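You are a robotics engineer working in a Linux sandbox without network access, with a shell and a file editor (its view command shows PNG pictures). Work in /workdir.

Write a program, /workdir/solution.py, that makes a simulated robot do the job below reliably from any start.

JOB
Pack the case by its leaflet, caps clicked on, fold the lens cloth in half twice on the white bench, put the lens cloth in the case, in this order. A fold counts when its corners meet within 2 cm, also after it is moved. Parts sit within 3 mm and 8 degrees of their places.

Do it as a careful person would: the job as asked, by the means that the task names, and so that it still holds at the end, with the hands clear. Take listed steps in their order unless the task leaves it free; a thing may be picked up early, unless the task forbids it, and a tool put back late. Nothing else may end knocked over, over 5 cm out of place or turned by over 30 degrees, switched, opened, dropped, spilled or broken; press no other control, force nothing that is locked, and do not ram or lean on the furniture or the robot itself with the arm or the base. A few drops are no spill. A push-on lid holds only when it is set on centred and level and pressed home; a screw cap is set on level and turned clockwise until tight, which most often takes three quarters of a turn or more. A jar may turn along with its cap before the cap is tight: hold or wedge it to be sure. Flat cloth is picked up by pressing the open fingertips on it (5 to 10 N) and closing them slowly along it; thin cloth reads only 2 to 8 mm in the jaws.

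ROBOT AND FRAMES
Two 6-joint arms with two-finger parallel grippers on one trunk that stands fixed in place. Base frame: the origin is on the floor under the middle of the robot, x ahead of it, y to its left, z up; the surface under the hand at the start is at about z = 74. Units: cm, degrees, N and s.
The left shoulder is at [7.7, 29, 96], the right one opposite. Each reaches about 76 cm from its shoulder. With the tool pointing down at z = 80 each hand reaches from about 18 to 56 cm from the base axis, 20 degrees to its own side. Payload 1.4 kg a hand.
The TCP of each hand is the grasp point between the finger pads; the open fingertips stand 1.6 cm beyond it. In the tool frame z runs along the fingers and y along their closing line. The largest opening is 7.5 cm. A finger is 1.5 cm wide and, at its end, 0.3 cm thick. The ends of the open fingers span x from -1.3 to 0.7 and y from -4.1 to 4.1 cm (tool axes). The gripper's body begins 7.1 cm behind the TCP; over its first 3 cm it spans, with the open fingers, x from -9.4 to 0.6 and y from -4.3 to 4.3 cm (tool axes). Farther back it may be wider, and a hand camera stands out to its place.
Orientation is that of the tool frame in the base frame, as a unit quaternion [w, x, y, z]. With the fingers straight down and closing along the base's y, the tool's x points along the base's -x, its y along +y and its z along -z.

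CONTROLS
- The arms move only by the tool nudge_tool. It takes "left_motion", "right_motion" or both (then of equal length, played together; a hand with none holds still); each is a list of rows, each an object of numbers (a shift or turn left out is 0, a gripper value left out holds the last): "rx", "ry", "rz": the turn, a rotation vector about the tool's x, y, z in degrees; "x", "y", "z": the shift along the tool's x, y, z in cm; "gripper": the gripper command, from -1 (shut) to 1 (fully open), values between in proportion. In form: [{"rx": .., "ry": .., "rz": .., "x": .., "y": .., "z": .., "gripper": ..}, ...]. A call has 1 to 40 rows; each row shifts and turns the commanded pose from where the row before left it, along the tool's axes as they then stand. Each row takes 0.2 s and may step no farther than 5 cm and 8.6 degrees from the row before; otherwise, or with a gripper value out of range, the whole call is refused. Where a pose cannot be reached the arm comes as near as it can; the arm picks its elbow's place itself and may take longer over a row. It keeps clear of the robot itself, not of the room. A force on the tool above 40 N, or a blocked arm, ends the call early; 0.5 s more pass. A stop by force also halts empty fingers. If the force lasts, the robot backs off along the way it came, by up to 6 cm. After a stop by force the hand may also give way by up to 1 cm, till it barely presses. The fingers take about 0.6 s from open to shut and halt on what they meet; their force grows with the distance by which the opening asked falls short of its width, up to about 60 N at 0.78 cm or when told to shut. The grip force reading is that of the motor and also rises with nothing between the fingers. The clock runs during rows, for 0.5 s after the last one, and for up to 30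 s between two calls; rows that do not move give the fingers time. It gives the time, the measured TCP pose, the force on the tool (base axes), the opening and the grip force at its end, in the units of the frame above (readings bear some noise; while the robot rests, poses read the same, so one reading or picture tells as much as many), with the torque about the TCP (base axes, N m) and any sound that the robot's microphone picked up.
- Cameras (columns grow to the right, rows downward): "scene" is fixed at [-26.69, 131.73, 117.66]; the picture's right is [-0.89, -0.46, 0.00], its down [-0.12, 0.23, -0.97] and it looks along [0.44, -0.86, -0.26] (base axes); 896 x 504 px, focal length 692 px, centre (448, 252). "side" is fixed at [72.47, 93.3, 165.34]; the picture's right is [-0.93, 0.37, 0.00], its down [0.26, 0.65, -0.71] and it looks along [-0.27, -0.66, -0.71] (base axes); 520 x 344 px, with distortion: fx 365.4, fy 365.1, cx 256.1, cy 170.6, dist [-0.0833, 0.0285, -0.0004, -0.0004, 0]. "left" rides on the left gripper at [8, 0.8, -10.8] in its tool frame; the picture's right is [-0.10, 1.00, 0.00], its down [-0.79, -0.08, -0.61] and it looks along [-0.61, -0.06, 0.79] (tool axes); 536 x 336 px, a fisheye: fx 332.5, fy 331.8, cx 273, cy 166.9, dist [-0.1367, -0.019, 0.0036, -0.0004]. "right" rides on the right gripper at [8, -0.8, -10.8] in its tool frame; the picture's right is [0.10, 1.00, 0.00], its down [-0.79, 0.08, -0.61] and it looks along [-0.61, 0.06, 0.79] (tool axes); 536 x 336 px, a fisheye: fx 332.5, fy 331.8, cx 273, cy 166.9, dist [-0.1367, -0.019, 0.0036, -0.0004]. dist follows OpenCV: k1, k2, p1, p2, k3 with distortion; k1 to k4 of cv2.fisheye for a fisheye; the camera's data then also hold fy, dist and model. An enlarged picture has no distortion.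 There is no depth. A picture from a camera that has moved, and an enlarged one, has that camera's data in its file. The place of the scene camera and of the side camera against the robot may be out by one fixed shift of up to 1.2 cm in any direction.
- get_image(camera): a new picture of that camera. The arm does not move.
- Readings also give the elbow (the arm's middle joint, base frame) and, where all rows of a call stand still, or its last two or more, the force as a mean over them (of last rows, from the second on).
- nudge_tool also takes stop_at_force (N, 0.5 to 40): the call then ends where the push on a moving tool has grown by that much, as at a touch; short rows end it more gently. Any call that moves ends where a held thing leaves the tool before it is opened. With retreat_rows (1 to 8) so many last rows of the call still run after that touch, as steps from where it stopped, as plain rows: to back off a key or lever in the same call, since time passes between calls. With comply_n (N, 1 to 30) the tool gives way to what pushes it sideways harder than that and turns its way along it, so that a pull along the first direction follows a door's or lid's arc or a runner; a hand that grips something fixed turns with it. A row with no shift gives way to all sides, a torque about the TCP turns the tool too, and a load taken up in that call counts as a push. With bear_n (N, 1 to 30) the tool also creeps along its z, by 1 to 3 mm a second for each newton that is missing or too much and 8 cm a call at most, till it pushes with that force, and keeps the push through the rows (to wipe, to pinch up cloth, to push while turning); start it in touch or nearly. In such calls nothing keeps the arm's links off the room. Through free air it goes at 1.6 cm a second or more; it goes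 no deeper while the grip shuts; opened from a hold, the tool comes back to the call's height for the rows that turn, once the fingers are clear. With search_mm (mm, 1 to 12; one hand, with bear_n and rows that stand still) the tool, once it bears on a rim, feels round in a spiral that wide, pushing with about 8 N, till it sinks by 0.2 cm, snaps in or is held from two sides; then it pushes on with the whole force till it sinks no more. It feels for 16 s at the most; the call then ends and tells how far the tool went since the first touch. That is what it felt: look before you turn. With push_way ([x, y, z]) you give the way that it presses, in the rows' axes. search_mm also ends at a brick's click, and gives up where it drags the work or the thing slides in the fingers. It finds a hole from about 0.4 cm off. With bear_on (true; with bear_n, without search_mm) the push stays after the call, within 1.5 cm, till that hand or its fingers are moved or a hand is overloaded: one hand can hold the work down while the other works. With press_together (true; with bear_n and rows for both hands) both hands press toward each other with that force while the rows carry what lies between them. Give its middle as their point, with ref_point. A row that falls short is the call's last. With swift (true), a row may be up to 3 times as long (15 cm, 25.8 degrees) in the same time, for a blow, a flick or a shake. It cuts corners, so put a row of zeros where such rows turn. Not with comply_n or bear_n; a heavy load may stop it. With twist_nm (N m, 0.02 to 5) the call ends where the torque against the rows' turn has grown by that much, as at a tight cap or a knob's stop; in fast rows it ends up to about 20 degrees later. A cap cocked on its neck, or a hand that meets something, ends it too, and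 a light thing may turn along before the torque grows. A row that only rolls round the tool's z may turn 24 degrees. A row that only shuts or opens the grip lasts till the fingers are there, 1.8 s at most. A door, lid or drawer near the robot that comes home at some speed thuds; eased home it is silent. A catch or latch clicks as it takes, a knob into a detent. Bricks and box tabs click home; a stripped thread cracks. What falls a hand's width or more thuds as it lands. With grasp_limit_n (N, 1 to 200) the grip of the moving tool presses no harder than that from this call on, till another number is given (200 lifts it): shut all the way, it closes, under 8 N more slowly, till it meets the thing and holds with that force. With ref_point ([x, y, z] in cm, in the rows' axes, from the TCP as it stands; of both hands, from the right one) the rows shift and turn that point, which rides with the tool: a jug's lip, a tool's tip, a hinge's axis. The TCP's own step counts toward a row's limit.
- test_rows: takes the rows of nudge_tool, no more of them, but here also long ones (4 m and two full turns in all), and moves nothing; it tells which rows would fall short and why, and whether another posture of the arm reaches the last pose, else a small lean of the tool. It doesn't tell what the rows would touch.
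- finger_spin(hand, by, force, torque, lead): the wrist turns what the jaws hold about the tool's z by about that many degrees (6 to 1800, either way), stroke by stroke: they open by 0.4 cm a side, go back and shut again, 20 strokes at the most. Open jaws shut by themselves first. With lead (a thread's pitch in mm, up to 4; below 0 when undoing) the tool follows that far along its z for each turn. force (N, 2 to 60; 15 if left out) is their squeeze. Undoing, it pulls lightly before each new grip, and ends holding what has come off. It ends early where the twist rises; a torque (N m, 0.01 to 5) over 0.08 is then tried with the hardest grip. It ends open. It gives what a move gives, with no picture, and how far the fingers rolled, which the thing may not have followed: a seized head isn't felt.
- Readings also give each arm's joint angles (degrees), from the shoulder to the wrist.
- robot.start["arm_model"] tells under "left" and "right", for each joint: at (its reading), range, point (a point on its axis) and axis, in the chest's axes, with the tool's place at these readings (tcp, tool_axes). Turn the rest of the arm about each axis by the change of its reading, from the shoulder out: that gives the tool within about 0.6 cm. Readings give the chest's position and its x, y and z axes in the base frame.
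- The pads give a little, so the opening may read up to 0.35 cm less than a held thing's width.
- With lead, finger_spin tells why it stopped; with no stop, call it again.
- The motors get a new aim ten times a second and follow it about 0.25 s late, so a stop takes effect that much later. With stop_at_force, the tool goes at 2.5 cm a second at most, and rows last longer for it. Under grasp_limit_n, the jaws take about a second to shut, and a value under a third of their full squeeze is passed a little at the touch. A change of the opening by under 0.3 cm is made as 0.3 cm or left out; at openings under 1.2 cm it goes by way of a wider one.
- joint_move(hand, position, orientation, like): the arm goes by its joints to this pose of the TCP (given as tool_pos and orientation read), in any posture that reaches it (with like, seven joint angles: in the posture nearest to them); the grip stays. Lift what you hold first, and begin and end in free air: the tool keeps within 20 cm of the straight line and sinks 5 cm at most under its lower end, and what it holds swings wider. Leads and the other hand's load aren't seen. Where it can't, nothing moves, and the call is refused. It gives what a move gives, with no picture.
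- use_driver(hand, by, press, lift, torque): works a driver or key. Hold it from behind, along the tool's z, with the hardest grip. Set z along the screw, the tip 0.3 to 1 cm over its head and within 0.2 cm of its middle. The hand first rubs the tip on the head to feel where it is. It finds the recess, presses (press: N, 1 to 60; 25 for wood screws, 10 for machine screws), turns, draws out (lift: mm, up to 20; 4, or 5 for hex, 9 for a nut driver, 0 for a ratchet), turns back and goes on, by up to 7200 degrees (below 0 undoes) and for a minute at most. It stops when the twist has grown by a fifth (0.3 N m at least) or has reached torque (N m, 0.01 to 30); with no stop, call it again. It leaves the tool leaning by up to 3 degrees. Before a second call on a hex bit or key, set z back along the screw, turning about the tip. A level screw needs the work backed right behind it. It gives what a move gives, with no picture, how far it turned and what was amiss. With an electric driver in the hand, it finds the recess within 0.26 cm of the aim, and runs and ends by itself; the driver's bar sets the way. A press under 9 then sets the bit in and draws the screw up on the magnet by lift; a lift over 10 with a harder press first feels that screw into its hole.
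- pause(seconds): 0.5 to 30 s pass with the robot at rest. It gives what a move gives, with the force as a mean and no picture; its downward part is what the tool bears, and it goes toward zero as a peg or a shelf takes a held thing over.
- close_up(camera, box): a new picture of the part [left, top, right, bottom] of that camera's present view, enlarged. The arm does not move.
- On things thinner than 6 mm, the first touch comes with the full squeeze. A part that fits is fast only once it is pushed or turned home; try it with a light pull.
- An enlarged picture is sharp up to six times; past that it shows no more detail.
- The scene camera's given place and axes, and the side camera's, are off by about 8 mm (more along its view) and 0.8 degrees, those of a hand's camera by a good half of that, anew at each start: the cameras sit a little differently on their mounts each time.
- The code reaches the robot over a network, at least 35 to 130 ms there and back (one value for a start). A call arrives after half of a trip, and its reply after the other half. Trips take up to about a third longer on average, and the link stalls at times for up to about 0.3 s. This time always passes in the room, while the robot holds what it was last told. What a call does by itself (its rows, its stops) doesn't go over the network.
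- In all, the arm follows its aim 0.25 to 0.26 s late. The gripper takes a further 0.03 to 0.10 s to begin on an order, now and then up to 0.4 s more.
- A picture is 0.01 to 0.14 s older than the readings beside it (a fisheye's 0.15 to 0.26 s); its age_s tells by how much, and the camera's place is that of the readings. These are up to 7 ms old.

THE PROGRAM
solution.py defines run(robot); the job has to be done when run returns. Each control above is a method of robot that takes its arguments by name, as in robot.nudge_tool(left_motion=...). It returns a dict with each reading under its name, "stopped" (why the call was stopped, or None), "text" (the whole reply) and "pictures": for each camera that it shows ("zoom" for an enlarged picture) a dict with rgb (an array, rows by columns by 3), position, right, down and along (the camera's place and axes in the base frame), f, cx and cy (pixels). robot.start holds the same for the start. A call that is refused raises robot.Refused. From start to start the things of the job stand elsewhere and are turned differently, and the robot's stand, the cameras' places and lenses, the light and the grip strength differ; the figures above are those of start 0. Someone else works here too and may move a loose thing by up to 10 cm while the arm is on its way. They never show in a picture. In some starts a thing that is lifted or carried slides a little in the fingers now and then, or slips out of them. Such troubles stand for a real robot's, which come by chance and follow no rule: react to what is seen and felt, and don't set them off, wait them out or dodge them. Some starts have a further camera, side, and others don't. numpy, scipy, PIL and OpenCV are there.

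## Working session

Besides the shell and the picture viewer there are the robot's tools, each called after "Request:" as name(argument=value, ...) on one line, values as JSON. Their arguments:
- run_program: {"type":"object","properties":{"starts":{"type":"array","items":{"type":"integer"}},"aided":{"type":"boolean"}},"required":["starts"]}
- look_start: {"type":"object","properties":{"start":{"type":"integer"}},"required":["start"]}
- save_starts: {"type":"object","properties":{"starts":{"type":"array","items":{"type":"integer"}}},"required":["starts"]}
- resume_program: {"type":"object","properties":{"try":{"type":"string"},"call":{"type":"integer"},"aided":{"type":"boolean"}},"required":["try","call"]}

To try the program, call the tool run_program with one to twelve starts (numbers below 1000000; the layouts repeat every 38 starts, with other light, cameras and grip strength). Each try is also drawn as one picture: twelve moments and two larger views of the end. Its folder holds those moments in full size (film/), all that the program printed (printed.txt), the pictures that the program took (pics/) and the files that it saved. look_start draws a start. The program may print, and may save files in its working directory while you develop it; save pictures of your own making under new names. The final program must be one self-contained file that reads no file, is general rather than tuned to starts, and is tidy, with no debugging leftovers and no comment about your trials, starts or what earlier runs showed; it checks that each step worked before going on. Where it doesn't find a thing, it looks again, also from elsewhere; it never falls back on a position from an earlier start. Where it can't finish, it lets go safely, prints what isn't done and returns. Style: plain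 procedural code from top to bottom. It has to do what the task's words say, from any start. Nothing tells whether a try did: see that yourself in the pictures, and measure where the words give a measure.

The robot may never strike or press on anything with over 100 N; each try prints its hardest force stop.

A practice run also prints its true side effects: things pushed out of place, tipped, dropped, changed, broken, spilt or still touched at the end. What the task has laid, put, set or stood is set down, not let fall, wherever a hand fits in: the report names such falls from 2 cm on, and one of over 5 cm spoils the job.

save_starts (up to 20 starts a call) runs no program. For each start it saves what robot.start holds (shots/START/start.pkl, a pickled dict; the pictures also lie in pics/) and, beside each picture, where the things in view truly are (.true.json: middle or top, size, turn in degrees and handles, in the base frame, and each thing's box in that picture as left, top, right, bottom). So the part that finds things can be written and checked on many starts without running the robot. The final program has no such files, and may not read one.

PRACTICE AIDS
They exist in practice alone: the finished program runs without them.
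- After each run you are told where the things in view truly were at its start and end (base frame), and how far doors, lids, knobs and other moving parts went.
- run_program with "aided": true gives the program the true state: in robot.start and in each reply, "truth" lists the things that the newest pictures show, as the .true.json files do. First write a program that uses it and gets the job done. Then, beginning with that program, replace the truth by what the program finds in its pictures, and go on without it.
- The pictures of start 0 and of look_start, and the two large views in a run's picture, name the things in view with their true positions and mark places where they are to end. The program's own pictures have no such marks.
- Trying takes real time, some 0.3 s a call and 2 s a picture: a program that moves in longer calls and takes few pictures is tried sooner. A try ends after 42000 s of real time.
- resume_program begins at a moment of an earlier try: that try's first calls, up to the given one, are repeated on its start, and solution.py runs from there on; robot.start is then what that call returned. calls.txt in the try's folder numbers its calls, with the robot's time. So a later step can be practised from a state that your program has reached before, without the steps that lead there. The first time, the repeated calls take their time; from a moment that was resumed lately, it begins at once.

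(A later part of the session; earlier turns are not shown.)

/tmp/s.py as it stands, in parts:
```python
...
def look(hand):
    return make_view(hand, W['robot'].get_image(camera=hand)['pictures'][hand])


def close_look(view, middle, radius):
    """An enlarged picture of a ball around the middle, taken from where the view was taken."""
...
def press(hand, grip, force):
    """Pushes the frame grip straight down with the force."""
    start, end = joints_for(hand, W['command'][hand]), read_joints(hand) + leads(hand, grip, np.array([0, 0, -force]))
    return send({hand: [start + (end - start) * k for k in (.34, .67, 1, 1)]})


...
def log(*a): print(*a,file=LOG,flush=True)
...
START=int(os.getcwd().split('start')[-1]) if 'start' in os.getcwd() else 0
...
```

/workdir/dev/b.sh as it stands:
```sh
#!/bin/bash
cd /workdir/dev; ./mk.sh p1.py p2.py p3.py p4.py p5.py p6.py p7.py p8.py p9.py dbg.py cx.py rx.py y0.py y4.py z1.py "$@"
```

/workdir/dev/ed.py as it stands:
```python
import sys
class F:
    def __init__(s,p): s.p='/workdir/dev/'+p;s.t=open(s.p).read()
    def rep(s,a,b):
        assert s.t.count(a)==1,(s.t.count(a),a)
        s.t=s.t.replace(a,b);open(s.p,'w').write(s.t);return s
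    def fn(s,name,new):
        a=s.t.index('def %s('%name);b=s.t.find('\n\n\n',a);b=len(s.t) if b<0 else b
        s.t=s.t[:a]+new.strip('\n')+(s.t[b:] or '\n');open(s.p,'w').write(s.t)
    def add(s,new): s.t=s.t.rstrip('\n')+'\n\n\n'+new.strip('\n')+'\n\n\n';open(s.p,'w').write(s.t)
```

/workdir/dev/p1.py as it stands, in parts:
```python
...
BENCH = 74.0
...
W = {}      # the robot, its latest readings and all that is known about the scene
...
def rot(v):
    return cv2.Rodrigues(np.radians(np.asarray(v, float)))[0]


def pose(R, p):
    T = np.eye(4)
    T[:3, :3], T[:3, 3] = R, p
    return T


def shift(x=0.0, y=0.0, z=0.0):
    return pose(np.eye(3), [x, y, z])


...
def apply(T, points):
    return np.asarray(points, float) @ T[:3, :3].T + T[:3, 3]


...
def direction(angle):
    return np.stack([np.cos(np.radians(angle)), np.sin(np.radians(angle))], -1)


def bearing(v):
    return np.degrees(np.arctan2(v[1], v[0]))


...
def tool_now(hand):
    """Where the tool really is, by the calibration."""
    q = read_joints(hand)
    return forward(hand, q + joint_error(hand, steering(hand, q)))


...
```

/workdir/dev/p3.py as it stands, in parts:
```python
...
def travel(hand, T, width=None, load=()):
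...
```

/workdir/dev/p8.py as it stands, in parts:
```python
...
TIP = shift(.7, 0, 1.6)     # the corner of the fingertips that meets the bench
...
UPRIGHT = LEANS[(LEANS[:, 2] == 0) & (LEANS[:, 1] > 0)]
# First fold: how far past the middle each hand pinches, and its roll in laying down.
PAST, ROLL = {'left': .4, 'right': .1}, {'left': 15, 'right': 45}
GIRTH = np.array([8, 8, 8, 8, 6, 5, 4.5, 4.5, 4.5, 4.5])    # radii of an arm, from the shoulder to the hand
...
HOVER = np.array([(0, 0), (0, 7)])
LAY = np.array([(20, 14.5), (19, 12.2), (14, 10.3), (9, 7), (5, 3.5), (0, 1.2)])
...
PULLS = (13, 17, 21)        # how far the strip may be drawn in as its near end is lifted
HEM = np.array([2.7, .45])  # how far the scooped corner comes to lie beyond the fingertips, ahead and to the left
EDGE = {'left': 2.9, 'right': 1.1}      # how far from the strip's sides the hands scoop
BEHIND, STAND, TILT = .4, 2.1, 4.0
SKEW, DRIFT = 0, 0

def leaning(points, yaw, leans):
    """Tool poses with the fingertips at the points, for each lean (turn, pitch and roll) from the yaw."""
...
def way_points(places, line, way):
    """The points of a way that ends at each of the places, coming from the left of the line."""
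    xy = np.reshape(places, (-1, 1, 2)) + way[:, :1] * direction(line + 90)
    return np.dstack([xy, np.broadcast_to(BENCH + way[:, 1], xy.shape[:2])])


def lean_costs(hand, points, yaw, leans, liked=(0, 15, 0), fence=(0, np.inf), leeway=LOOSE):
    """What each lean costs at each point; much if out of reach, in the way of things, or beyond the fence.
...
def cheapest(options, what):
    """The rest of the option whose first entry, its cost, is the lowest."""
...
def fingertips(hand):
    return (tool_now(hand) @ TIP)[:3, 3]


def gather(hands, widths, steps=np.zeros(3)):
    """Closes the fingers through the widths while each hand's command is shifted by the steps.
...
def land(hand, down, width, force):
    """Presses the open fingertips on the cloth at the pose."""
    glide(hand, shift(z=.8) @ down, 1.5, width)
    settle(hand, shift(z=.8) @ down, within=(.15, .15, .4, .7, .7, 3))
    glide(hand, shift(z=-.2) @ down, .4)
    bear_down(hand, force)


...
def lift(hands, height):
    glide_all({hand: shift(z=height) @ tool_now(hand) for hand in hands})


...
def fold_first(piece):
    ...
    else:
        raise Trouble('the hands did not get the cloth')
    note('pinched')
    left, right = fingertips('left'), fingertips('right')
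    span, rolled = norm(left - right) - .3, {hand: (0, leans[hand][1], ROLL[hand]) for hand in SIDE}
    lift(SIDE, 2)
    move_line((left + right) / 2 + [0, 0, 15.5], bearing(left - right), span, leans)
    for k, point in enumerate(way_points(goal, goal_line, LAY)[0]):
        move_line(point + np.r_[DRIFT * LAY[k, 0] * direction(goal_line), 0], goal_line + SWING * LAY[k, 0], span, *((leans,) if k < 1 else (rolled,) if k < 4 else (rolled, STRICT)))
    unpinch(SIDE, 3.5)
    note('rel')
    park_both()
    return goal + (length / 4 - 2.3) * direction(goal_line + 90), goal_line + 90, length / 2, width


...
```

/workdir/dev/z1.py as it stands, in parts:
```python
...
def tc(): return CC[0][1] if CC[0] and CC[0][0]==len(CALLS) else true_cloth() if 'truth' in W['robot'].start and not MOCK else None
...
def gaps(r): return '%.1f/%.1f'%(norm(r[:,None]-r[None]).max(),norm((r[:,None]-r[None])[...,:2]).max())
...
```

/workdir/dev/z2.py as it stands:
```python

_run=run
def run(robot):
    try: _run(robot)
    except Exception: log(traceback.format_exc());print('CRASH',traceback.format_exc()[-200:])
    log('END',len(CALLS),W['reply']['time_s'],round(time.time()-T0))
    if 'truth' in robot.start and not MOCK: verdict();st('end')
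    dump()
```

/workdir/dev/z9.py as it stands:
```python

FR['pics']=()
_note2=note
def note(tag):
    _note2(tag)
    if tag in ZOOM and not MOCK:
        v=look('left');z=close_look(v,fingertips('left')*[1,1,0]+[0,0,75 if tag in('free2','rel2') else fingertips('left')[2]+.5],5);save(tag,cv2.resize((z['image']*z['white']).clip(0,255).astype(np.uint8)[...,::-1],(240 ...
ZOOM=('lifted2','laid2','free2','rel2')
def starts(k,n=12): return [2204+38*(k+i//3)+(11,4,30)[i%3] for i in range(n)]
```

```bash
cd /workdir/dev; python3 - <<'E'
from ed import F
f=F('p8.py')
f.rep("SKEW, DRIFT = 0, 0","SKEW = -2").rep("point + np.r_[DRIFT * LAY[k, 0] * direction(goal_line), 0]","point").rep("{'left': .4, 'right': .1}","{'left': .25, 'right': -.05}").rep("HEM = np.array([2.7, .45])","HEM = np.array([2.55, .45])")
E
cat > zb.py <<'E'


def comb(hand, place, course, tilt):
    """Draws the top layer along the course: one finger starts on it at the place and rises as it closes."""
    middle, way = place + 3.6 * direction(course), direction(course)
    options = []
    for yaw in course - 90, course + 90:
        cost = lean_costs(hand, way_points(middle, 0, HOVER + [0, 1.5]), yaw, UPRIGHT)[0].mean(0) + (UPRIGHT[:, 0] / 12) ** 2
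        options.append((cost.min(), leaning(np.zeros(3), yaw, UPRIGHT[cost.argmin()])[0]))
    down = pose(rot(tilt * np.r_[way[1], -way[0], 0]), [*middle, BENCH + .6 + 3.6 * np.radians(tilt)]) @ cheapest(options, 'comb')[0]
    travel(hand, shift(z=4) @ down, 7.2)
    land(hand, down, 7.2, 3)
    press(hand, TIP, 0)
    c=tc();tl=np.degrees(tool_now(hand)[2,1]);z=fingertips(hand)[2]-74-3.6*abs(tool_now(hand)[2,1])
    gather([hand], np.arange(7.2, 1.1, -.4))
    lift([hand], 5)
    return c,tl,z
_stow=stow
def stow(packet,course):
    _stow(packet,course)
    hand='right';case=W['scene']['case'];axes=direction(bearing(case[:,0])+np.array([180,270]))
    def f(*a): return ' '.join('%+.1f'%x for x in a)
    corner=apply(case,[-7,-13.4,1])
    for k in range(3):
        for yaw in (-90,-45,0):
            T=min(((lean_costs(hand,(corner+[0,0,6])[None]-np.r_[2*direction(yaw),0],yaw,np.array([[0,p,0.]]))[0,0],p) for p in (5,15,25,35)))
            if T[0]<20 and (k==0 or yaw==-90):
                travel(hand,leaning(corner+[0,0,6]-np.r_[2*direction(yaw),0],yaw,[0,T[1],0])[0],7.5);v=look(hand);c=tc();z=close_look(v,corner,5);VIEWS[-1]['corners']=c
        c=tc() if not MOCK else np.tile(corner,(4,1))
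        off=(c[2]-.5*c[0]-.5*c[3])[:2];course=bearing(-off) if k and not MOCK else bearing(axes[0])
        place=c[2,:2]-np.array(SPOT)@axes-1.5*direction(course)
        try: c1,tl,z=comb(hand,place,course,CTILT)
        except Trouble: continue
        c3=tc()
        if MOCK: continue
        D=lambda a,b:(a-b)[:,:2]@axes.T
        log('SH',gaps(c),'off',f(*axes@off),'dir',f(*axes@direction(course)),'tilt,z',f(tl,z),'| land',f(*D(c1,c)[2]),'| all',*[f(*x)+',' for x in D(c3,c)[[3,0,1,2]]],'z',f(*c3[1:3,2]-c3[3,2]),gaps(c3))
SPOT,CTILT=(5,3),10
E
cat > v.py <<'E'


V=[dict(CTILT=a,SPOT=b) for a in (7,12) for b in((5,3.5),(8.5,3.5))]
VAR=dict(zip([3420+k for k in (29,10,1,6,24,0,4,11,33,28,5,21)],[V[i%4] for i in range(12)]));ZOOM=('rel2',)
_run5=run
def run(robot):
    globals().update(VAR.get(START,{}));_run5(robot)
E
./b.sh z2.py z9.py zb.py v.py; timeout 550 python3 mock.py 11 | tail -5 | cut -c1-200; tail -5 /tmp/mock*/log.txt | cut -c1-150 | tail -8
```

```text
MOCK 11 done 151 calls 367 s sim 70 s realtail: option used in invalid context -- 5
```

Request:
run_program(starts=[3449,3430,3421,3426,3444,3420,3424,3431,3453,3448,3425,3441], aided=true)

```text
start 3449: the program ran to its end; ended at 974 s after 651 calls; force stops 0; side effects: none; picture: runs/110_start3449/film.png
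truly, at the start (base frame, cm): polish tin middle [25.9, -26.0, 75.6], turned 179.0 degrees; eye loupe middle [32.0, -10.4, 75.8], turned 112.0 degrees; lens brush middle [24.5, -18.6, 77.8], turned 26.0 degrees; dust blower middle [32.3, -31.4, 78.6], turned 1.0 degrees; swab tube middle [32.1, -19.3, 77.5], turned 110.0 degrees; lens cleaner middle [32.8, 7.2, 78.1], turned -161.0 degrees; cleaner cap middle [24.3, 6.0, 75.3], turned -158.0 degrees; swab cap middle [30.3, 0.8, 74.7], turned -142.0 degrees; polish cap middle [24.1, -11.2, 74.6], turned 35.0 degrees; lens cloth middle [44.4, 26.0, 74.0], its own corners [[31.5, 42.1, 74.1], [28.4, 14.1, 74.1], [56.5, 10.5, 74.1], [59.6, 38.5, 74.1]], 100% lying open; white bench top [54.0, 8.5, 74.0], turned -90.0 degrees; case top [48.0, -15.9, 74.5], turned -90.0 degrees; blue case middle [48.0, -9.5, 75.2], turned -90.0 degrees; leaflet middle [72.2, -1.8, 87.3], turned -88.0 degrees
truly, at the end (base frame, cm): polish tin middle [41.9, 3.1, 76.1], turned 138.0 degrees; eye loupe middle [41.9, -3.1, 76.3], turned 112.0 degrees; lens brush middle [48.1, 3.1, 78.3], turned 85.0 degrees; dust blower middle [48.0, -3.1, 79.1], turned 61.0 degrees; swab tube middle [54.3, 3.1, 77.9], turned 151.0 degrees; lens cleaner middle [54.2, -3.2, 78.6], turned 177.0 degrees; cleaner cap middle [54.2, -3.2, 82.0], turned 152.0 degrees; swab cap middle [54.3, 3.1, 81.2], turned -122.0 degrees; polish cap middle [41.9, 3.1, 77.5], turned 85.0 degrees; lens cloth middle [48.3, -15.4, 75.2], its own corners [[42.7, -23.2, 74.7], [40.9, -21.5, 75.4], [42.2, -22.3, 75.6], [43.3, -22.8, 74.6]], 25% lying open; white bench top [54.0, 8.5, 74.0], turned -90.0 degrees; case top [48.0, -15.9, 74.5], turned -90.0 degrees
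PACK OK
fold 1 gap 0.6 -0.0 shear -0.3 -0.3 rel2 2.3/2.1 left 2.2/2.0 left 2.9/2.8

start 3430: the program ran to its end; ended at 1387 s after 1000 calls; force stops 0; side effects: none; picture: runs/110_start3430/film.png
truly, at the start (base frame, cm): polish tin middle [55.2, -37.2, 75.6], turned -91.0 degrees; eye loupe middle [40.8, -20.8, 75.8], turned 139.0 degrees; lens brush middle [49.8, 3.7, 77.8], turned -177.0 degrees; dust blower middle [47.3, -28.2, 78.6], turned -171.0 degrees; swab tube middle [41.3, -34.6, 77.5], turned 176.0 degrees; lens cleaner middle [48.4, -9.7, 78.1], turned 58.0 degrees; cleaner cap middle [38.2, 10.6, 75.3], turned -22.0 degrees; swab cap middle [43.0, -0.1, 74.7], turned 6.0 degrees; polish cap middle [41.1, -10.1, 74.6], turned 26.0 degrees; lens cloth middle [61.3, 31.5, 74.0], its own corners [[45.8, 45.1, 74.1], [47.6, 17.1, 74.1], [75.9, 18.3, 74.4], [74.2, 46.4, 74.1]], 100% lying open; white bench top [69.0, 8.5, 74.0], turned -90.0 degrees; case top [63.0, -15.9, 74.5], turned -90.0 degrees; blue case middle [63.0, -9.5, 75.2], turned -90.0 degrees
truly, at the end (base frame, cm): polish tin middle [56.8, 3.0, 76.1], turned -102.0 degrees; eye loupe middle [56.8, -3.3, 76.3], turned 159.0 degrees; lens brush middle [63.0, 2.9, 78.3], turned -179.0 degrees; dust blower middle [63.0, -3.2, 79.1], turned 161.0 degrees; swab tube middle [69.1, 2.9, 77.9], turned -123.0 degrees; lens cleaner middle [69.2, -3.3, 78.6], turned 67.0 degrees; cleaner cap middle [69.2, -3.3, 82.0], turned -53.0 degrees; swab cap middle [69.1, 2.9, 81.2], turned 25.0 degrees; polish cap middle [56.8, 3.0, 77.5], turned 36.0 degrees; lens cloth middle [63.0, -16.3, 74.9], its own corners [[55.7, -22.1, 74.6], [54.5, -21.7, 75.4], [55.7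, -22.2, 75.9], [57.3, -22.2, 74.6]], 28% lying open; white bench top [69.0, 8.5, 74.0], turned -90.0 degrees; case top [63.0, -16.1, 74.5], turned -90.0 degrees
PACK OK
fold 1 gap -0.1 0.0 shear -0.8 -0.8 rel2 2.3/2.1 left 2.5/2.3 left 2.4/2.2

start 3421: the program ran to its end; ended at 1165 s after 755 calls; force stops 0; side effects: none; picture: runs/110_start3421/film.png
truly, at the start (base frame, cm): polish tin middle [42.4, -23.5, 75.6], turned -41.0 degrees; eye loupe middle [42.0, -5.8, 75.8], turned 174.0 degrees; lens brush middle [38.9, 3.0, 77.8], turned -133.0 degrees; dust blower middle [56.3, -32.6, 78.6], turned 122.0 degrees; swab tube middle [37.0, 11.0, 77.5], turned -70.0 degrees; lens cleaner middle [44.4, 10.0, 78.1], turned 159.0 degrees; cleaner cap middle [44.2, 3.6, 75.3], turned 179.0 degrees; swab cap middle [35.8, -3.3, 74.7], turned -80.0 degrees; polish cap middle [31.0, -17.2, 74.6], turned -64.0 degrees; lens cloth middle [51.8, 36.0, 74.0], its own corners [[31.9, 41.8, 74.1], [45.4, 17.2, 74.1], [70.5, 30.3, 74.1], [57.1, 55.0, 74.1]], 100% lying open; white bench top [64.0, 8.5, 74.0], turned -90.0 degrees; case top [58.0, -15.9, 74.5], turned -90.0 degrees; blue case middle [58.0, -9.5, 75.2], turned -90.0 degrees
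truly, at the end (base frame, cm): polish tin middle [51.9, 3.1, 76.1], turned -5.0 degrees; eye loupe middle [51.9, -3.1, 76.3], turned -176.0 degrees; lens brush middle [58.0, 3.0, 78.3], turned -162.0 degrees; dust blower middle [58.0, -3.1, 79.1], turned 152.0 degrees; swab tube middle [64.3, 3.0, 77.9], turned -58.0 degrees; lens cleaner middle [64.2, -3.1, 78.6], turned 117.0 degrees; cleaner cap middle [64.2, -3.1, 82.0], turned 159.0 degrees; swab cap middle [64.3, 3.0, 81.2], turned -39.0 degrees; polish cap middle [51.9, 3.1, 77.5], turned -33.0 degrees; lens cloth middle [58.6, -15.6, 75.0], its own corners [[53.4, -23.7, 74.6], [51.3, -23.4, 75.3], [53.9, -23.4, 74.8], [52.5, -20.7, 74.5]], 27% lying open; white bench top [64.0, 8.5, 74.0], turned -90.0 degrees; case top [58.0, -15.9, 74.5], turned -90.0 degrees
PACK OK
fold 1 gap 3.7 -0.4 shear 1.1 1.1 rel2 4.3/4.2 left 4.9/4.9 left 4.0/3.9

start 3426: the program ran to its end; ended at 1268 s after 937 calls; force stops 0; side effects: none; picture: runs/110_start3426/film.png
truly, at the start (base frame, cm): polish tin middle [41.8, -21.6, 75.6], turned -82.0 degrees; eye loupe middle [39.5, 15.6, 75.8], turned -176.0 degrees; lens brush middle [47.9, -7.6, 77.8], turned -89.0 degrees; dust blower middle [49.9, -42.2, 78.6], turned 51.0 degrees; swab tube middle [46.8, -27.7, 77.5], turned -31.0 degrees; lens cleaner middle [49.0, 2.8, 78.1], turned 37.0 degrees; cleaner cap middle [42.3, 2.3, 75.3], turned 174.0 degrees; swab cap middle [39.9, -7.7, 74.7], turned -107.0 degrees; polish cap middle [47.0, -13.1, 74.6], turned -7.0 degrees; lens cloth middle [54.9, 25.3, 74.0], its own corners [[39.0, 38.5, 74.1], [41.6, 10.4, 74.1], [69.9, 12.6, 74.1], [67.3, 40.6, 74.1]], 100% lying open; white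 bench top [69.0, 3.5, 74.0], turned -90.0 degrees; case top [63.0, -20.9, 74.5], turned -90.0 degrees
truly, at the end (base frame, cm): polish tin middle [56.9, -1.9, 76.1], turned -60.0 degrees; eye loupe middle [56.8, -8.1, 76.3], turned 174.0 degrees; lens brush middle [63.1, -1.9, 78.3], turned -99.0 degrees; dust blower middle [63.1, -8.1, 79.1], turned 93.0 degrees; swab tube middle [69.2, -1.9, 77.9], turned -12.0 degrees; lens cleaner middle [69.2, -8.1, 78.6], turned 22.0 degrees; cleaner cap middle [69.2, -8.1, 82.0], turned 159.0 degrees; swab cap middle [69.2, -1.9, 81.2], turned -123.0 degrees; polish cap middle [56.9, -1.9, 77.5], turned 13.0 degrees; lens cloth middle [63.4, -19.7, 75.1], its own corners [[55.3, -24.9, 74.7], [55.0, -25.1, 75.5], [56.7, -25.9, 75.7], [55.9, -23.8, 74.6]], 25% lying open; white bench top [69.0, 3.5, 74.0], turned -90.0 degrees; case top [63.0, -20.9, 74.5], turned -90.0 degrees
PACK OK
fold 1 gap 1.5 0.0 shear -0.1 -0.1 rel2 2.5/2.2 left 2.8/2.5 left 2.9/2.6

start 3444: the program ran to its end; ended at 1030 s after 678 calls; force stops 0; side effects: none; picture: runs/110_start3444/film.png
truly, at the start (base frame, cm): polish tin middle [34.5, -31.8, 75.6], turned 78.0 degrees; eye loupe middle [36.7, -21.3, 75.8], turned 128.0 degrees; lens brush middle [42.0, 11.8, 77.8], turned -35.0 degrees; dust blower middle [27.0, -22.9, 78.6], turned -110.0 degrees; swab tube middle [38.1, 6.1, 77.5], turned -168.0 degrees; lens cleaner middle [37.9, -3.6, 78.1], turned -88.0 degrees; cleaner cap middle [31.0, 18.3, 75.3], turned 178.0 degrees; swab cap middle [30.6, 1.1, 74.7], turned 62.0 degrees; polish cap middle [32.6, -13.1, 74.6], turned 51.0 degrees; lens cloth middle [45.6, 33.9, 74.0], its own corners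 [[29.7, 47.0, 74.1], [32.4, 19.0, 74.1], [60.6, 21.2, 74.1], [58.0, 49.2, 74.1]], 100% lying open; white bench top [59.0, 8.5, 74.0], turned -90.0 degrees; case top [53.0, -15.9, 74.5], turned -90.0 degrees; blue case middle [53.0, -9.5, 75.2], turned -90.0 degrees
truly, at the end (base frame, cm): polish tin middle [46.8, 3.1, 76.1], turned 129.0 degrees; eye loupe middle [46.8, -3.1, 76.3], turned 148.0 degrees; lens brush middle [53.1, 3.1, 78.3], turned -35.0 degrees; dust blower middle [53.0, -3.1, 79.1], turned -171.0 degrees; swab tube middle [59.2, 3.1, 77.9], turned -147.0 degrees; lens cleaner middle [59.2, -3.1, 78.6], turned -105.0 degrees; cleaner cap middle [59.2, -3.1, 82.0], turned 137.0 degrees; swab cap middle [59.2, 3.1, 81.2], turned 104.0 degrees; polish cap middle [46.8, 3.1, 77.5], turned 71.0 degrees; lens cloth middle [52.6, -16.0, 75.3], its own corners [[45.7, -22.8, 74.7], [45.5, -22.0, 75.7], [47.8, -22.5, 76.3], [46.4, -22.5, 74.6]], 24% lying open; white bench top [59.0, 8.5, 74.0], turned -90.0 degrees; case top [53.0, -15.9, 74.5], turned -90.0 degrees
PACK OK
fold 1 gap 0.5 -0.1 shear -0.4 -0.4 rel2 1.6/1.2 left 1.7/1.5 left 1.8/1.7

start 3420: the program ran to its end; ended at 971 s after 700 calls; force stops 0; side effects: none; picture: runs/110_start3420/film.png
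truly, at the start (base frame, cm): polish tin middle [50.0, -36.8, 75.6], turned -76.0 degrees; eye loupe middle [42.6, -5.4, 75.8], turned 135.0 degrees; lens brush middle [50.4, 5.6, 77.8], turned 85.0 degrees; dust blower middle [42.1, -26.5, 78.6], turned -91.0 degrees; swab tube middle [42.6, -18.0, 77.5], turned 134.0 degrees; lens cleaner middle [36.1, -23.1, 78.1], turned 18.0 degrees; cleaner cap middle [33.7, 13.6, 75.3], turned 55.0 degrees; swab cap middle [43.3, 4.5, 74.7], turned -6.0 degrees; polish cap middle [34.0, -12.3, 74.6], turned -91.0 degrees; lens cloth middle [58.3, 26.6, 74.0], its own corners [[41.6, 38.7, 74.1], [46.1, 10.9, 74.1], [74.1, 14.9, 74.1], [69.6, 42.7, 74.1]], 100% lying open; white bench top [64.0, 3.5, 74.0], turned -90.0 degrees; case top [58.0, -20.9, 74.5], turned -90.0 degrees; blue case middle [58.0, -14.5, 75.2], turned -90.0 degrees
truly, at the end (base frame, cm): polish tin middle [51.9, -1.8, 76.1], turned -16.0 degrees; eye loupe middle [51.8, -8.0, 76.3], turned 145.0 degrees; lens brush middle [58.1, -1.9, 78.3], turned 64.0 degrees; dust blower middle [58.0, -8.0, 79.1], turned -71.0 degrees; swab tube middle [64.3, -1.9, 77.9], turned 134.0 degrees; lens cleaner middle [64.3, -8.1, 78.6], turned -24.0 degrees; cleaner cap middle [64.3, -8.1, 82.0], turned 14.0 degrees; swab cap middle [64.3, -1.9, 81.2], turned -27.0 degrees; polish cap middle [51.9, -1.8, 77.5], turned -81.0 degrees; lens cloth middle [58.0, -21.3, 75.1], its own corners [[51.4, -28.2, 74.7], [51.3, -27.9, 74.9], [52.0, -28.2, 75.7], [52.0, -28.3, 74.6]], 25% lying open; white bench top [64.0, 3.5, 74.0], turned -90.0 degrees; case top [58.0, -20.9, 74.5], turned -90.0 degrees
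PACK OK
fold 1 gap -0.5 -0.4 shear -0.6 -0.7 rel2 1.3/0.9 left 1.4/0.9 left 1.7/1.3

start 3424: the program ran to its end; ended at 1019 s after 666 calls; force stops 0; side effects: none; picture: runs/110_start3424/film.png
truly, at the start (base frame, cm): polish tin middle [31.2, -34.3, 75.6], turned -82.0 degrees; eye loupe middle [37.9, -22.4, 75.8], turned -93.0 degrees; lens brush middle [37.7, -28.2, 77.8], turned 51.0 degrees; dust blower middle [34.0, -43.2, 78.6], turned 106.0 degrees; swab tube middle [38.0, -8.8, 77.5], turned -84.0 degrees; lens cleaner middle [29.7, -26.4, 78.1], turned -116.0 degrees; cleaner cap middle [36.3, -3.0, 75.3], turned 171.0 degrees; swab cap middle [28.4, -4.0, 74.7], turned -64.0 degrees; polish cap middle [29.4, -19.3, 74.6], turned -78.0 degrees; lens cloth middle [47.6, 25.7, 74.0], its own corners [[33.2, 40.5, 74.1], [32.8, 12.4, 74.1], [61.1, 11.4, 74.1], [61.6, 39.5, 74.1]], 100% lying open; white bench top [59.0, -1.5, 74.0], turned -90.0 degrees; case top [53.0, -25.9, 74.5], turned -90.0 degrees; blue case middle [53.0, -19.5, 75.2], turned -90.0 degrees
truly, at the end (base frame, cm): polish tin middle [46.8, -6.8, 76.1], turned 18.0 degrees; eye loupe middle [46.8, -13.0, 76.3], turned -93.0 degrees; lens brush middle [53.1, -6.9, 78.3], turned 80.0 degrees; dust blower middle [53.0, -13.0, 79.1], turned 155.0 degrees; swab tube middle [59.2, -7.0, 77.9], turned -105.0 degrees; lens cleaner middle [59.3, -13.1, 78.6], turned -167.0 degrees; cleaner cap middle [59.3, -13.1, 82.0], turned 151.0 degrees; swab cap middle [59.2, -7.0, 81.2], turned -124.0 degrees; polish cap middle [46.8, -6.8, 77.5], turned -119.0 degrees; lens cloth middle [53.6, -24.8, 75.4], its own corners [[46.6, -30.7, 74.7], [46.3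, -31.0, 75.7], [47.7, -31.6, 76.2], [47.4, -30.4, 74.6]], 24% lying open; white bench top [59.0, -1.5, 74.0], turned -90.0 degrees; case top [53.0, -25.9, 74.5], turned -90.0 degrees; lamp hood middle [47.5, 78.0, 76.8], turned -90.0 degrees
PACK OK
fold 1 gap 0.7 0.4 shear -0.5 -0.5 rel2 2.0/1.6 left 1.9/1.6 left 1.9/1.3

start 3431: the program ran to its end; ended at 937 s after 658 calls; force stops 0; side effects: none; picture: runs/110_start3431/film.png
truly, at the start (base frame, cm): polish tin middle [38.0, -22.0, 75.6], turned -149.0 degrees; eye loupe middle [39.4, -46.9, 75.8], turned -65.0 degrees; lens brush middle [28.4, -19.5, 77.8], turned 173.0 degrees; dust blower middle [30.0, -39.6, 78.6], turned -156.0 degrees; swab tube middle [38.0, -32.6, 77.5], turned -173.0 degrees; lens cleaner middle [34.2, -14.1, 78.1], turned 105.0 degrees; cleaner cap middle [33.0, -5.1, 75.3], turned 153.0 degrees; swab cap middle [38.8, -6.2, 74.7], turned -56.0 degrees; polish cap middle [29.2, -28.3, 74.6], turned 79.0 degrees; lens cloth middle [51.2, 20.3, 74.0], its own corners [[39.4, 37.3, 74.1], [34.4, 9.7, 74.1], [62.2, 4.1, 74.1], [67.3, 31.7, 74.1]], 100% lying open; white bench top [59.0, -6.5, 74.0], turned -90.0 degrees; case top [53.0, -30.9, 74.5], turned -90.0 degrees; blue case middle [53.0, -24.5, 75.2], turned -90.0 degrees
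truly, at the end (base frame, cm): polish tin middle [46.8, -11.8, 76.1], turned -119.0 degrees; eye loupe middle [46.7, -18.0, 76.3], turned -15.0 degrees; lens brush middle [53.1, -11.9, 78.3], turned 132.0 degrees; dust blower middle [53.0, -18.1, 79.1], turned -86.0 degrees; swab tube middle [59.2, -11.9, 77.9], turned -163.0 degrees; lens cleaner middle [59.2, -18.0, 78.6], turned 82.0 degrees; cleaner cap middle [59.2, -18.0, 82.0], turned 123.0 degrees; swab cap middle [59.2, -11.9, 81.2], turned -57.0 degrees; polish cap middle [46.8, -11.8, 77.5], turned 38.0 degrees; lens cloth middle [53.8, -32.1, 75.3], its own corners [[48.1, -39.9, 74.7], [47.7, -39.1, 75.6], [48.0, -39.3, 75.8], [48.6, -39.3, 74.6]], 23% lying open; white bench top [59.0, -6.5, 74.0], turned -90.0 degrees; case top [53.0, -30.9, 74.5], turned -90.0 degrees; spot lens middle [37.5, 76.5, 74.5], turned -90.0 degrees
PACK OK
fold 1 gap 0.5 -0.3 shear -0.4 -0.3 rel2 1.3/0.7 left 1.6/1.1 left 1.4/0.9

start 3453: the program ran to its end; ended at 1044 s after 763 calls; force stops 0; side effects: none; picture: runs/110_start3453/film.png
truly, at the start (base frame, cm): polish tin middle [53.5, -48.6, 75.6], turned -31.0 degrees; eye loupe middle [34.9, -36.9, 75.8], turned 24.0 degrees; lens brush middle [44.1, -18.2, 77.8], turned -146.0 degrees; dust blower middle [42.5, -24.7, 78.6], turned -19.0 degrees; swab tube middle [43.8, -45.5, 77.5], turned 70.0 degrees; lens cleaner middle [44.2, -5.4, 78.1], turned 149.0 degrees; cleaner cap middle [39.0, -12.3, 75.3], turned -94.0 degrees; swab cap middle [32.2, -6.5, 74.7], turned 108.0 degrees; polish cap middle [35.4, -26.6, 74.6], turned -93.0 degrees; lens cloth middle [48.3, 18.5, 74.0], its own corners [[30.3, 28.5, 74.1], [38.0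, 1.5, 74.1], [65.4, 8.8, 74.1], [57.7, 35.8, 74.1]], 100% lying open; white bench top [64.0, -6.5, 74.0], turned -90.0 degrees; case top [58.0, -30.9, 74.5], turned -90.0 degrees; blue case middle [58.0, -24.5, 75.2], turned -90.0 degrees
truly, at the end (base frame, cm): polish tin middle [51.8, -11.8, 76.1], turned 39.0 degrees; eye loupe middle [51.8, -18.1, 76.3], turned 74.0 degrees; lens brush middle [58.0, -12.0, 78.3], turned -147.0 degrees; dust blower middle [58.0, -18.1, 79.1], turned -9.0 degrees; swab tube middle [64.3, -11.9, 77.9], turned 99.0 degrees; lens cleaner middle [64.3, -18.1, 78.6], turned 131.0 degrees; cleaner cap middle [64.3, -18.1, 82.0], turned -123.0 degrees; swab cap middle [64.3, -11.9, 81.2], turned 59.0 degrees; polish cap middle [51.8, -11.8, 77.5], turned -83.0 degrees; lens cloth middle [57.9, -31.6, 75.1], its own corners [[51.7, -39.1, 74.6], [50.7, -37.8, 75.6], [56.2, -38.2, 75.9], [52.2, -38.2, 74.6]], 26% lying open; white bench top [64.0, -6.5, 74.0], turned -90.0 degrees; case top [58.0, -30.9, 74.5], turned -90.0 degrees; spot lens middle [42.5, 76.5, 74.5], turned -90.0 degrees; lamp hood middle [52.5, 73.0, 76.8], turned -90.0 degrees
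PACK OK
fold 1 gap 0.3 -0.2 shear -0.4 -0.4 rel2 2.1/1.9 left 1.5/1.2 left 1.9/1.7

start 3448: the program ran to its end; ended at 956 s after 673 calls; force stops 0; side effects: none; picture: runs/110_start3448/film.png
truly, at the start (base frame, cm): polish tin middle [31.9, -49.0, 75.6], turned 156.0 degrees; eye loupe middle [27.2, -8.5, 75.8], turned -173.0 degrees; lens brush middle [28.0, -39.9, 77.8], turned 86.0 degrees; dust blower middle [27.3, -31.8, 78.6], turned -60.0 degrees; swab tube middle [22.6, -0.5, 77.5], turned 57.0 degrees; lens cleaner middle [34.0, -23.5, 78.1], turned -11.0 degrees; cleaner cap middle [20.8, -12.0, 75.3], turned 12.0 degrees; swab cap middle [34.5, -6.0, 74.7], turned -114.0 degrees; polish cap middle [25.0, -22.5, 74.6], turned -104.0 degrees; lens cloth middle [37.3, 14.9, 74.0], its own corners [[20.5, 26.9, 74.1], [25.1, -0.9, 74.1], [53.2, 3.3, 74.1], [48.6, 31.1, 74.1]], 100% lying open; white bench top [54.0, -6.5, 74.0], turned -90.0 degrees; case top [48.0, -30.9, 74.5], turned -90.0 degrees; blue case middle [48.0, -24.5, 75.2], turned -90.0 degrees
truly, at the end (base frame, cm): polish tin middle [41.9, -11.8, 76.1], turned -115.0 degrees; eye loupe middle [41.9, -18.0, 76.3], turned 157.0 degrees; lens brush middle [48.1, -11.9, 78.3], turned 176.0 degrees; dust blower middle [48.0, -18.1, 79.1], turned 16.0 degrees; swab tube middle [54.3, -11.9, 77.9], turned -23.0 degrees; lens cleaner middle [54.2, -18.1, 78.6], turned -14.0 degrees; cleaner cap middle [54.2, -18.1, 82.0], turned 92.0 degrees; swab cap middle [54.3, -11.9, 81.2], turned -144.0 degrees; polish cap middle [41.9, -11.8, 77.5], turned -175.0 degrees; lens cloth middle [48.4, -30.7, 74.9], its own corners [[39.2, -35.8, 74.7], [39.6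, -35.4, 75.6], [46.9, -37.4, 76.0], [40.3, -35.7, 74.6]], 26% lying open; white bench top [54.0, -6.5, 74.0], turned -90.0 degrees; case top [48.0, -30.9, 74.5], turned -90.0 degrees; lamp hood middle [42.5, 73.0, 76.8], turned -90.0 degrees; spot lens middle [32.5, 76.5, 74.5], turned -90.0 degrees; lamp hood middle [52.5, 73.0, 76.8], turned -90.0 degrees; blue case middle [48.0, -24.5, 75.2], turned -90.0 degrees
PACK OK
fold 1 gap 0.6 -0.0 shear -0.5 -0.4 rel2 1.6/1.3 left 1.7/1.4 left 1.6/1.3 PACK OK

start 3425: the program ran to its end; ended at 1016 s after 727 calls; force stops 0; side effects: none; picture: runs/110_start3425/film.png
truly, at the start (base frame, cm): polish tin middle [38.4, -30.8, 75.6], turned 38.0 degrees; eye loupe middle [37.1, -14.2, 75.8], turned -1.0 degrees; lens brush middle [30.1, -13.9, 77.8], turned -83.0 degrees; dust blower middle [44.8, -44.4, 78.6], turned 178.0 degrees; swab tube middle [28.4, -23.6, 77.5], turned 72.0 degrees; lens cleaner middle [37.7, -4.5, 78.1], turned 145.0 degrees; cleaner cap middle [31.8, 7.7, 75.3], turned 27.0 degrees; swab cap middle [33.0, 2.2, 74.7], turned 22.0 degrees; polish cap middle [36.9, -22.5, 74.6], turned -29.0 degrees; lens cloth middle [47.9, 27.9, 74.0], its own corners [[32.5, 41.6, 74.1], [34.2, 13.5, 74.1], [62.5, 14.7, 74.1], [60.8, 42.8, 74.1]], 100% lying open; white bench top [59.0, 3.5, 74.0], turned -90.0 degrees; case top [53.0, -20.9, 74.5], turned -90.0 degrees; blue case middle [53.0, -14.5, 75.2], turned -90.0 degrees
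truly, at the end (base frame, cm): polish tin middle [46.9, -1.8, 76.1], turned 87.0 degrees; eye loupe middle [46.9, -8.0, 76.3], turned 9.0 degrees; lens brush middle [53.1, -1.9, 78.3], turned -115.0 degrees; dust blower middle [53.0, -8.0, 79.1], turned -133.0 degrees; swab tube middle [59.2, -2.0, 77.9], turned -1.0 degrees; lens cleaner middle [59.3, -8.1, 78.6], turned 124.0 degrees; cleaner cap middle [59.3, -8.1, 82.0], turned -24.0 degrees; swab cap middle [59.2, -2.0, 81.2], turned -17.0 degrees; polish cap middle [46.9, -1.8, 77.5], turned -1.0 degrees; lens cloth middle [53.1, -21.4, 75.2], its own corners [[46.1, -28.3, 74.6], [45.6, -27.4, 75.4], [47.0, -27.8, 75.6], [47.1, -28.1, 74.6]], 24% lying open; white bench top [59.0, 3.5, 74.0], turned -90.0 degrees; case top [53.0, -20.9, 74.5], turned -90.0 degrees
PACK OK
fold 1 gap 0.3 -0.1 shear -0.5 -0.4 rel2 1.8/1.5 left 1.8/1.6 left 1.9/1.7

start 3441: the program ran to its end; ended at 1000 s after 674 calls; force stops 0; side effects: none; picture: runs/110_start3441/film.png
truly, at the start (base frame, cm): polish tin middle [34.5, -43.2, 75.6], turned -128.0 degrees; eye loupe middle [25.2, -39.8, 75.8], turned 23.0 degrees; lens brush middle [29.3, -30.3, 77.8], turned -100.0 degrees; dust blower middle [27.9, -23.2, 78.6], turned -75.0 degrees; swab tube middle [34.2, -16.1, 77.5], turned -166.0 degrees; lens cleaner middle [31.3, 0.4, 78.1], turned -88.0 degrees; cleaner cap middle [25.1, 8.3, 75.3], turned 76.0 degrees; swab cap middle [31.9, -5.6, 74.7], turned -65.0 degrees; polish cap middle [22.1, -6.5, 74.6], turned -29.0 degrees; lens cloth middle [46.4, 22.3, 74.0], its own corners [[29.3, 33.8, 74.1], [34.7, 6.2, 74.1], [62.6, 11.2, 74.1], [57.2, 38.8, 74.1]], 100% lying open;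 white bench top [54.0, -1.5, 74.0], turned -90.0 degrees; case top [48.0, -25.9, 74.5], turned -90.0 degrees; blue case middle [48.0, -19.5, 75.2], turned -90.0 degrees
truly, at the end (base frame, cm): polish tin middle [41.8, -6.8, 76.1], turned -59.0 degrees; eye loupe middle [41.8, -13.1, 76.3], turned 145.0 degrees; lens brush middle [48.0, -6.9, 78.3], turned -29.0 degrees; dust blower middle [48.0, -13.1, 79.1], turned -115.0 degrees; swab tube middle [54.3, -7.0, 77.9], turned -177.0 degrees; lens cleaner middle [54.2, -13.1, 78.6], turned -117.0 degrees; cleaner cap middle [54.2, -13.1, 82.0], turned 16.0 degrees; swab cap middle [54.3, -7.0, 81.2], turned -95.0 degrees; polish cap middle [41.8, -6.8, 77.5], turned 63.0 degrees; lens cloth middle [47.9, -25.4, 75.1], its own corners [[41.2, -32.9, 74.7], [41.2, -32.0, 75.5], [42.2, -32.3, 75.6], [41.7, -32.2, 74.6]], 24% lying open; white bench top [54.0, -1.5, 74.0], turned -90.0 degrees; case top [48.0, -25.9, 74.5], turned -90.0 degrees
PACK OK
fold 1 gap 0.8 0.0 shear -0.3 -0.2 rel2 1.5/1.0 left 1.6/1.3 left 1.8/1.4
```

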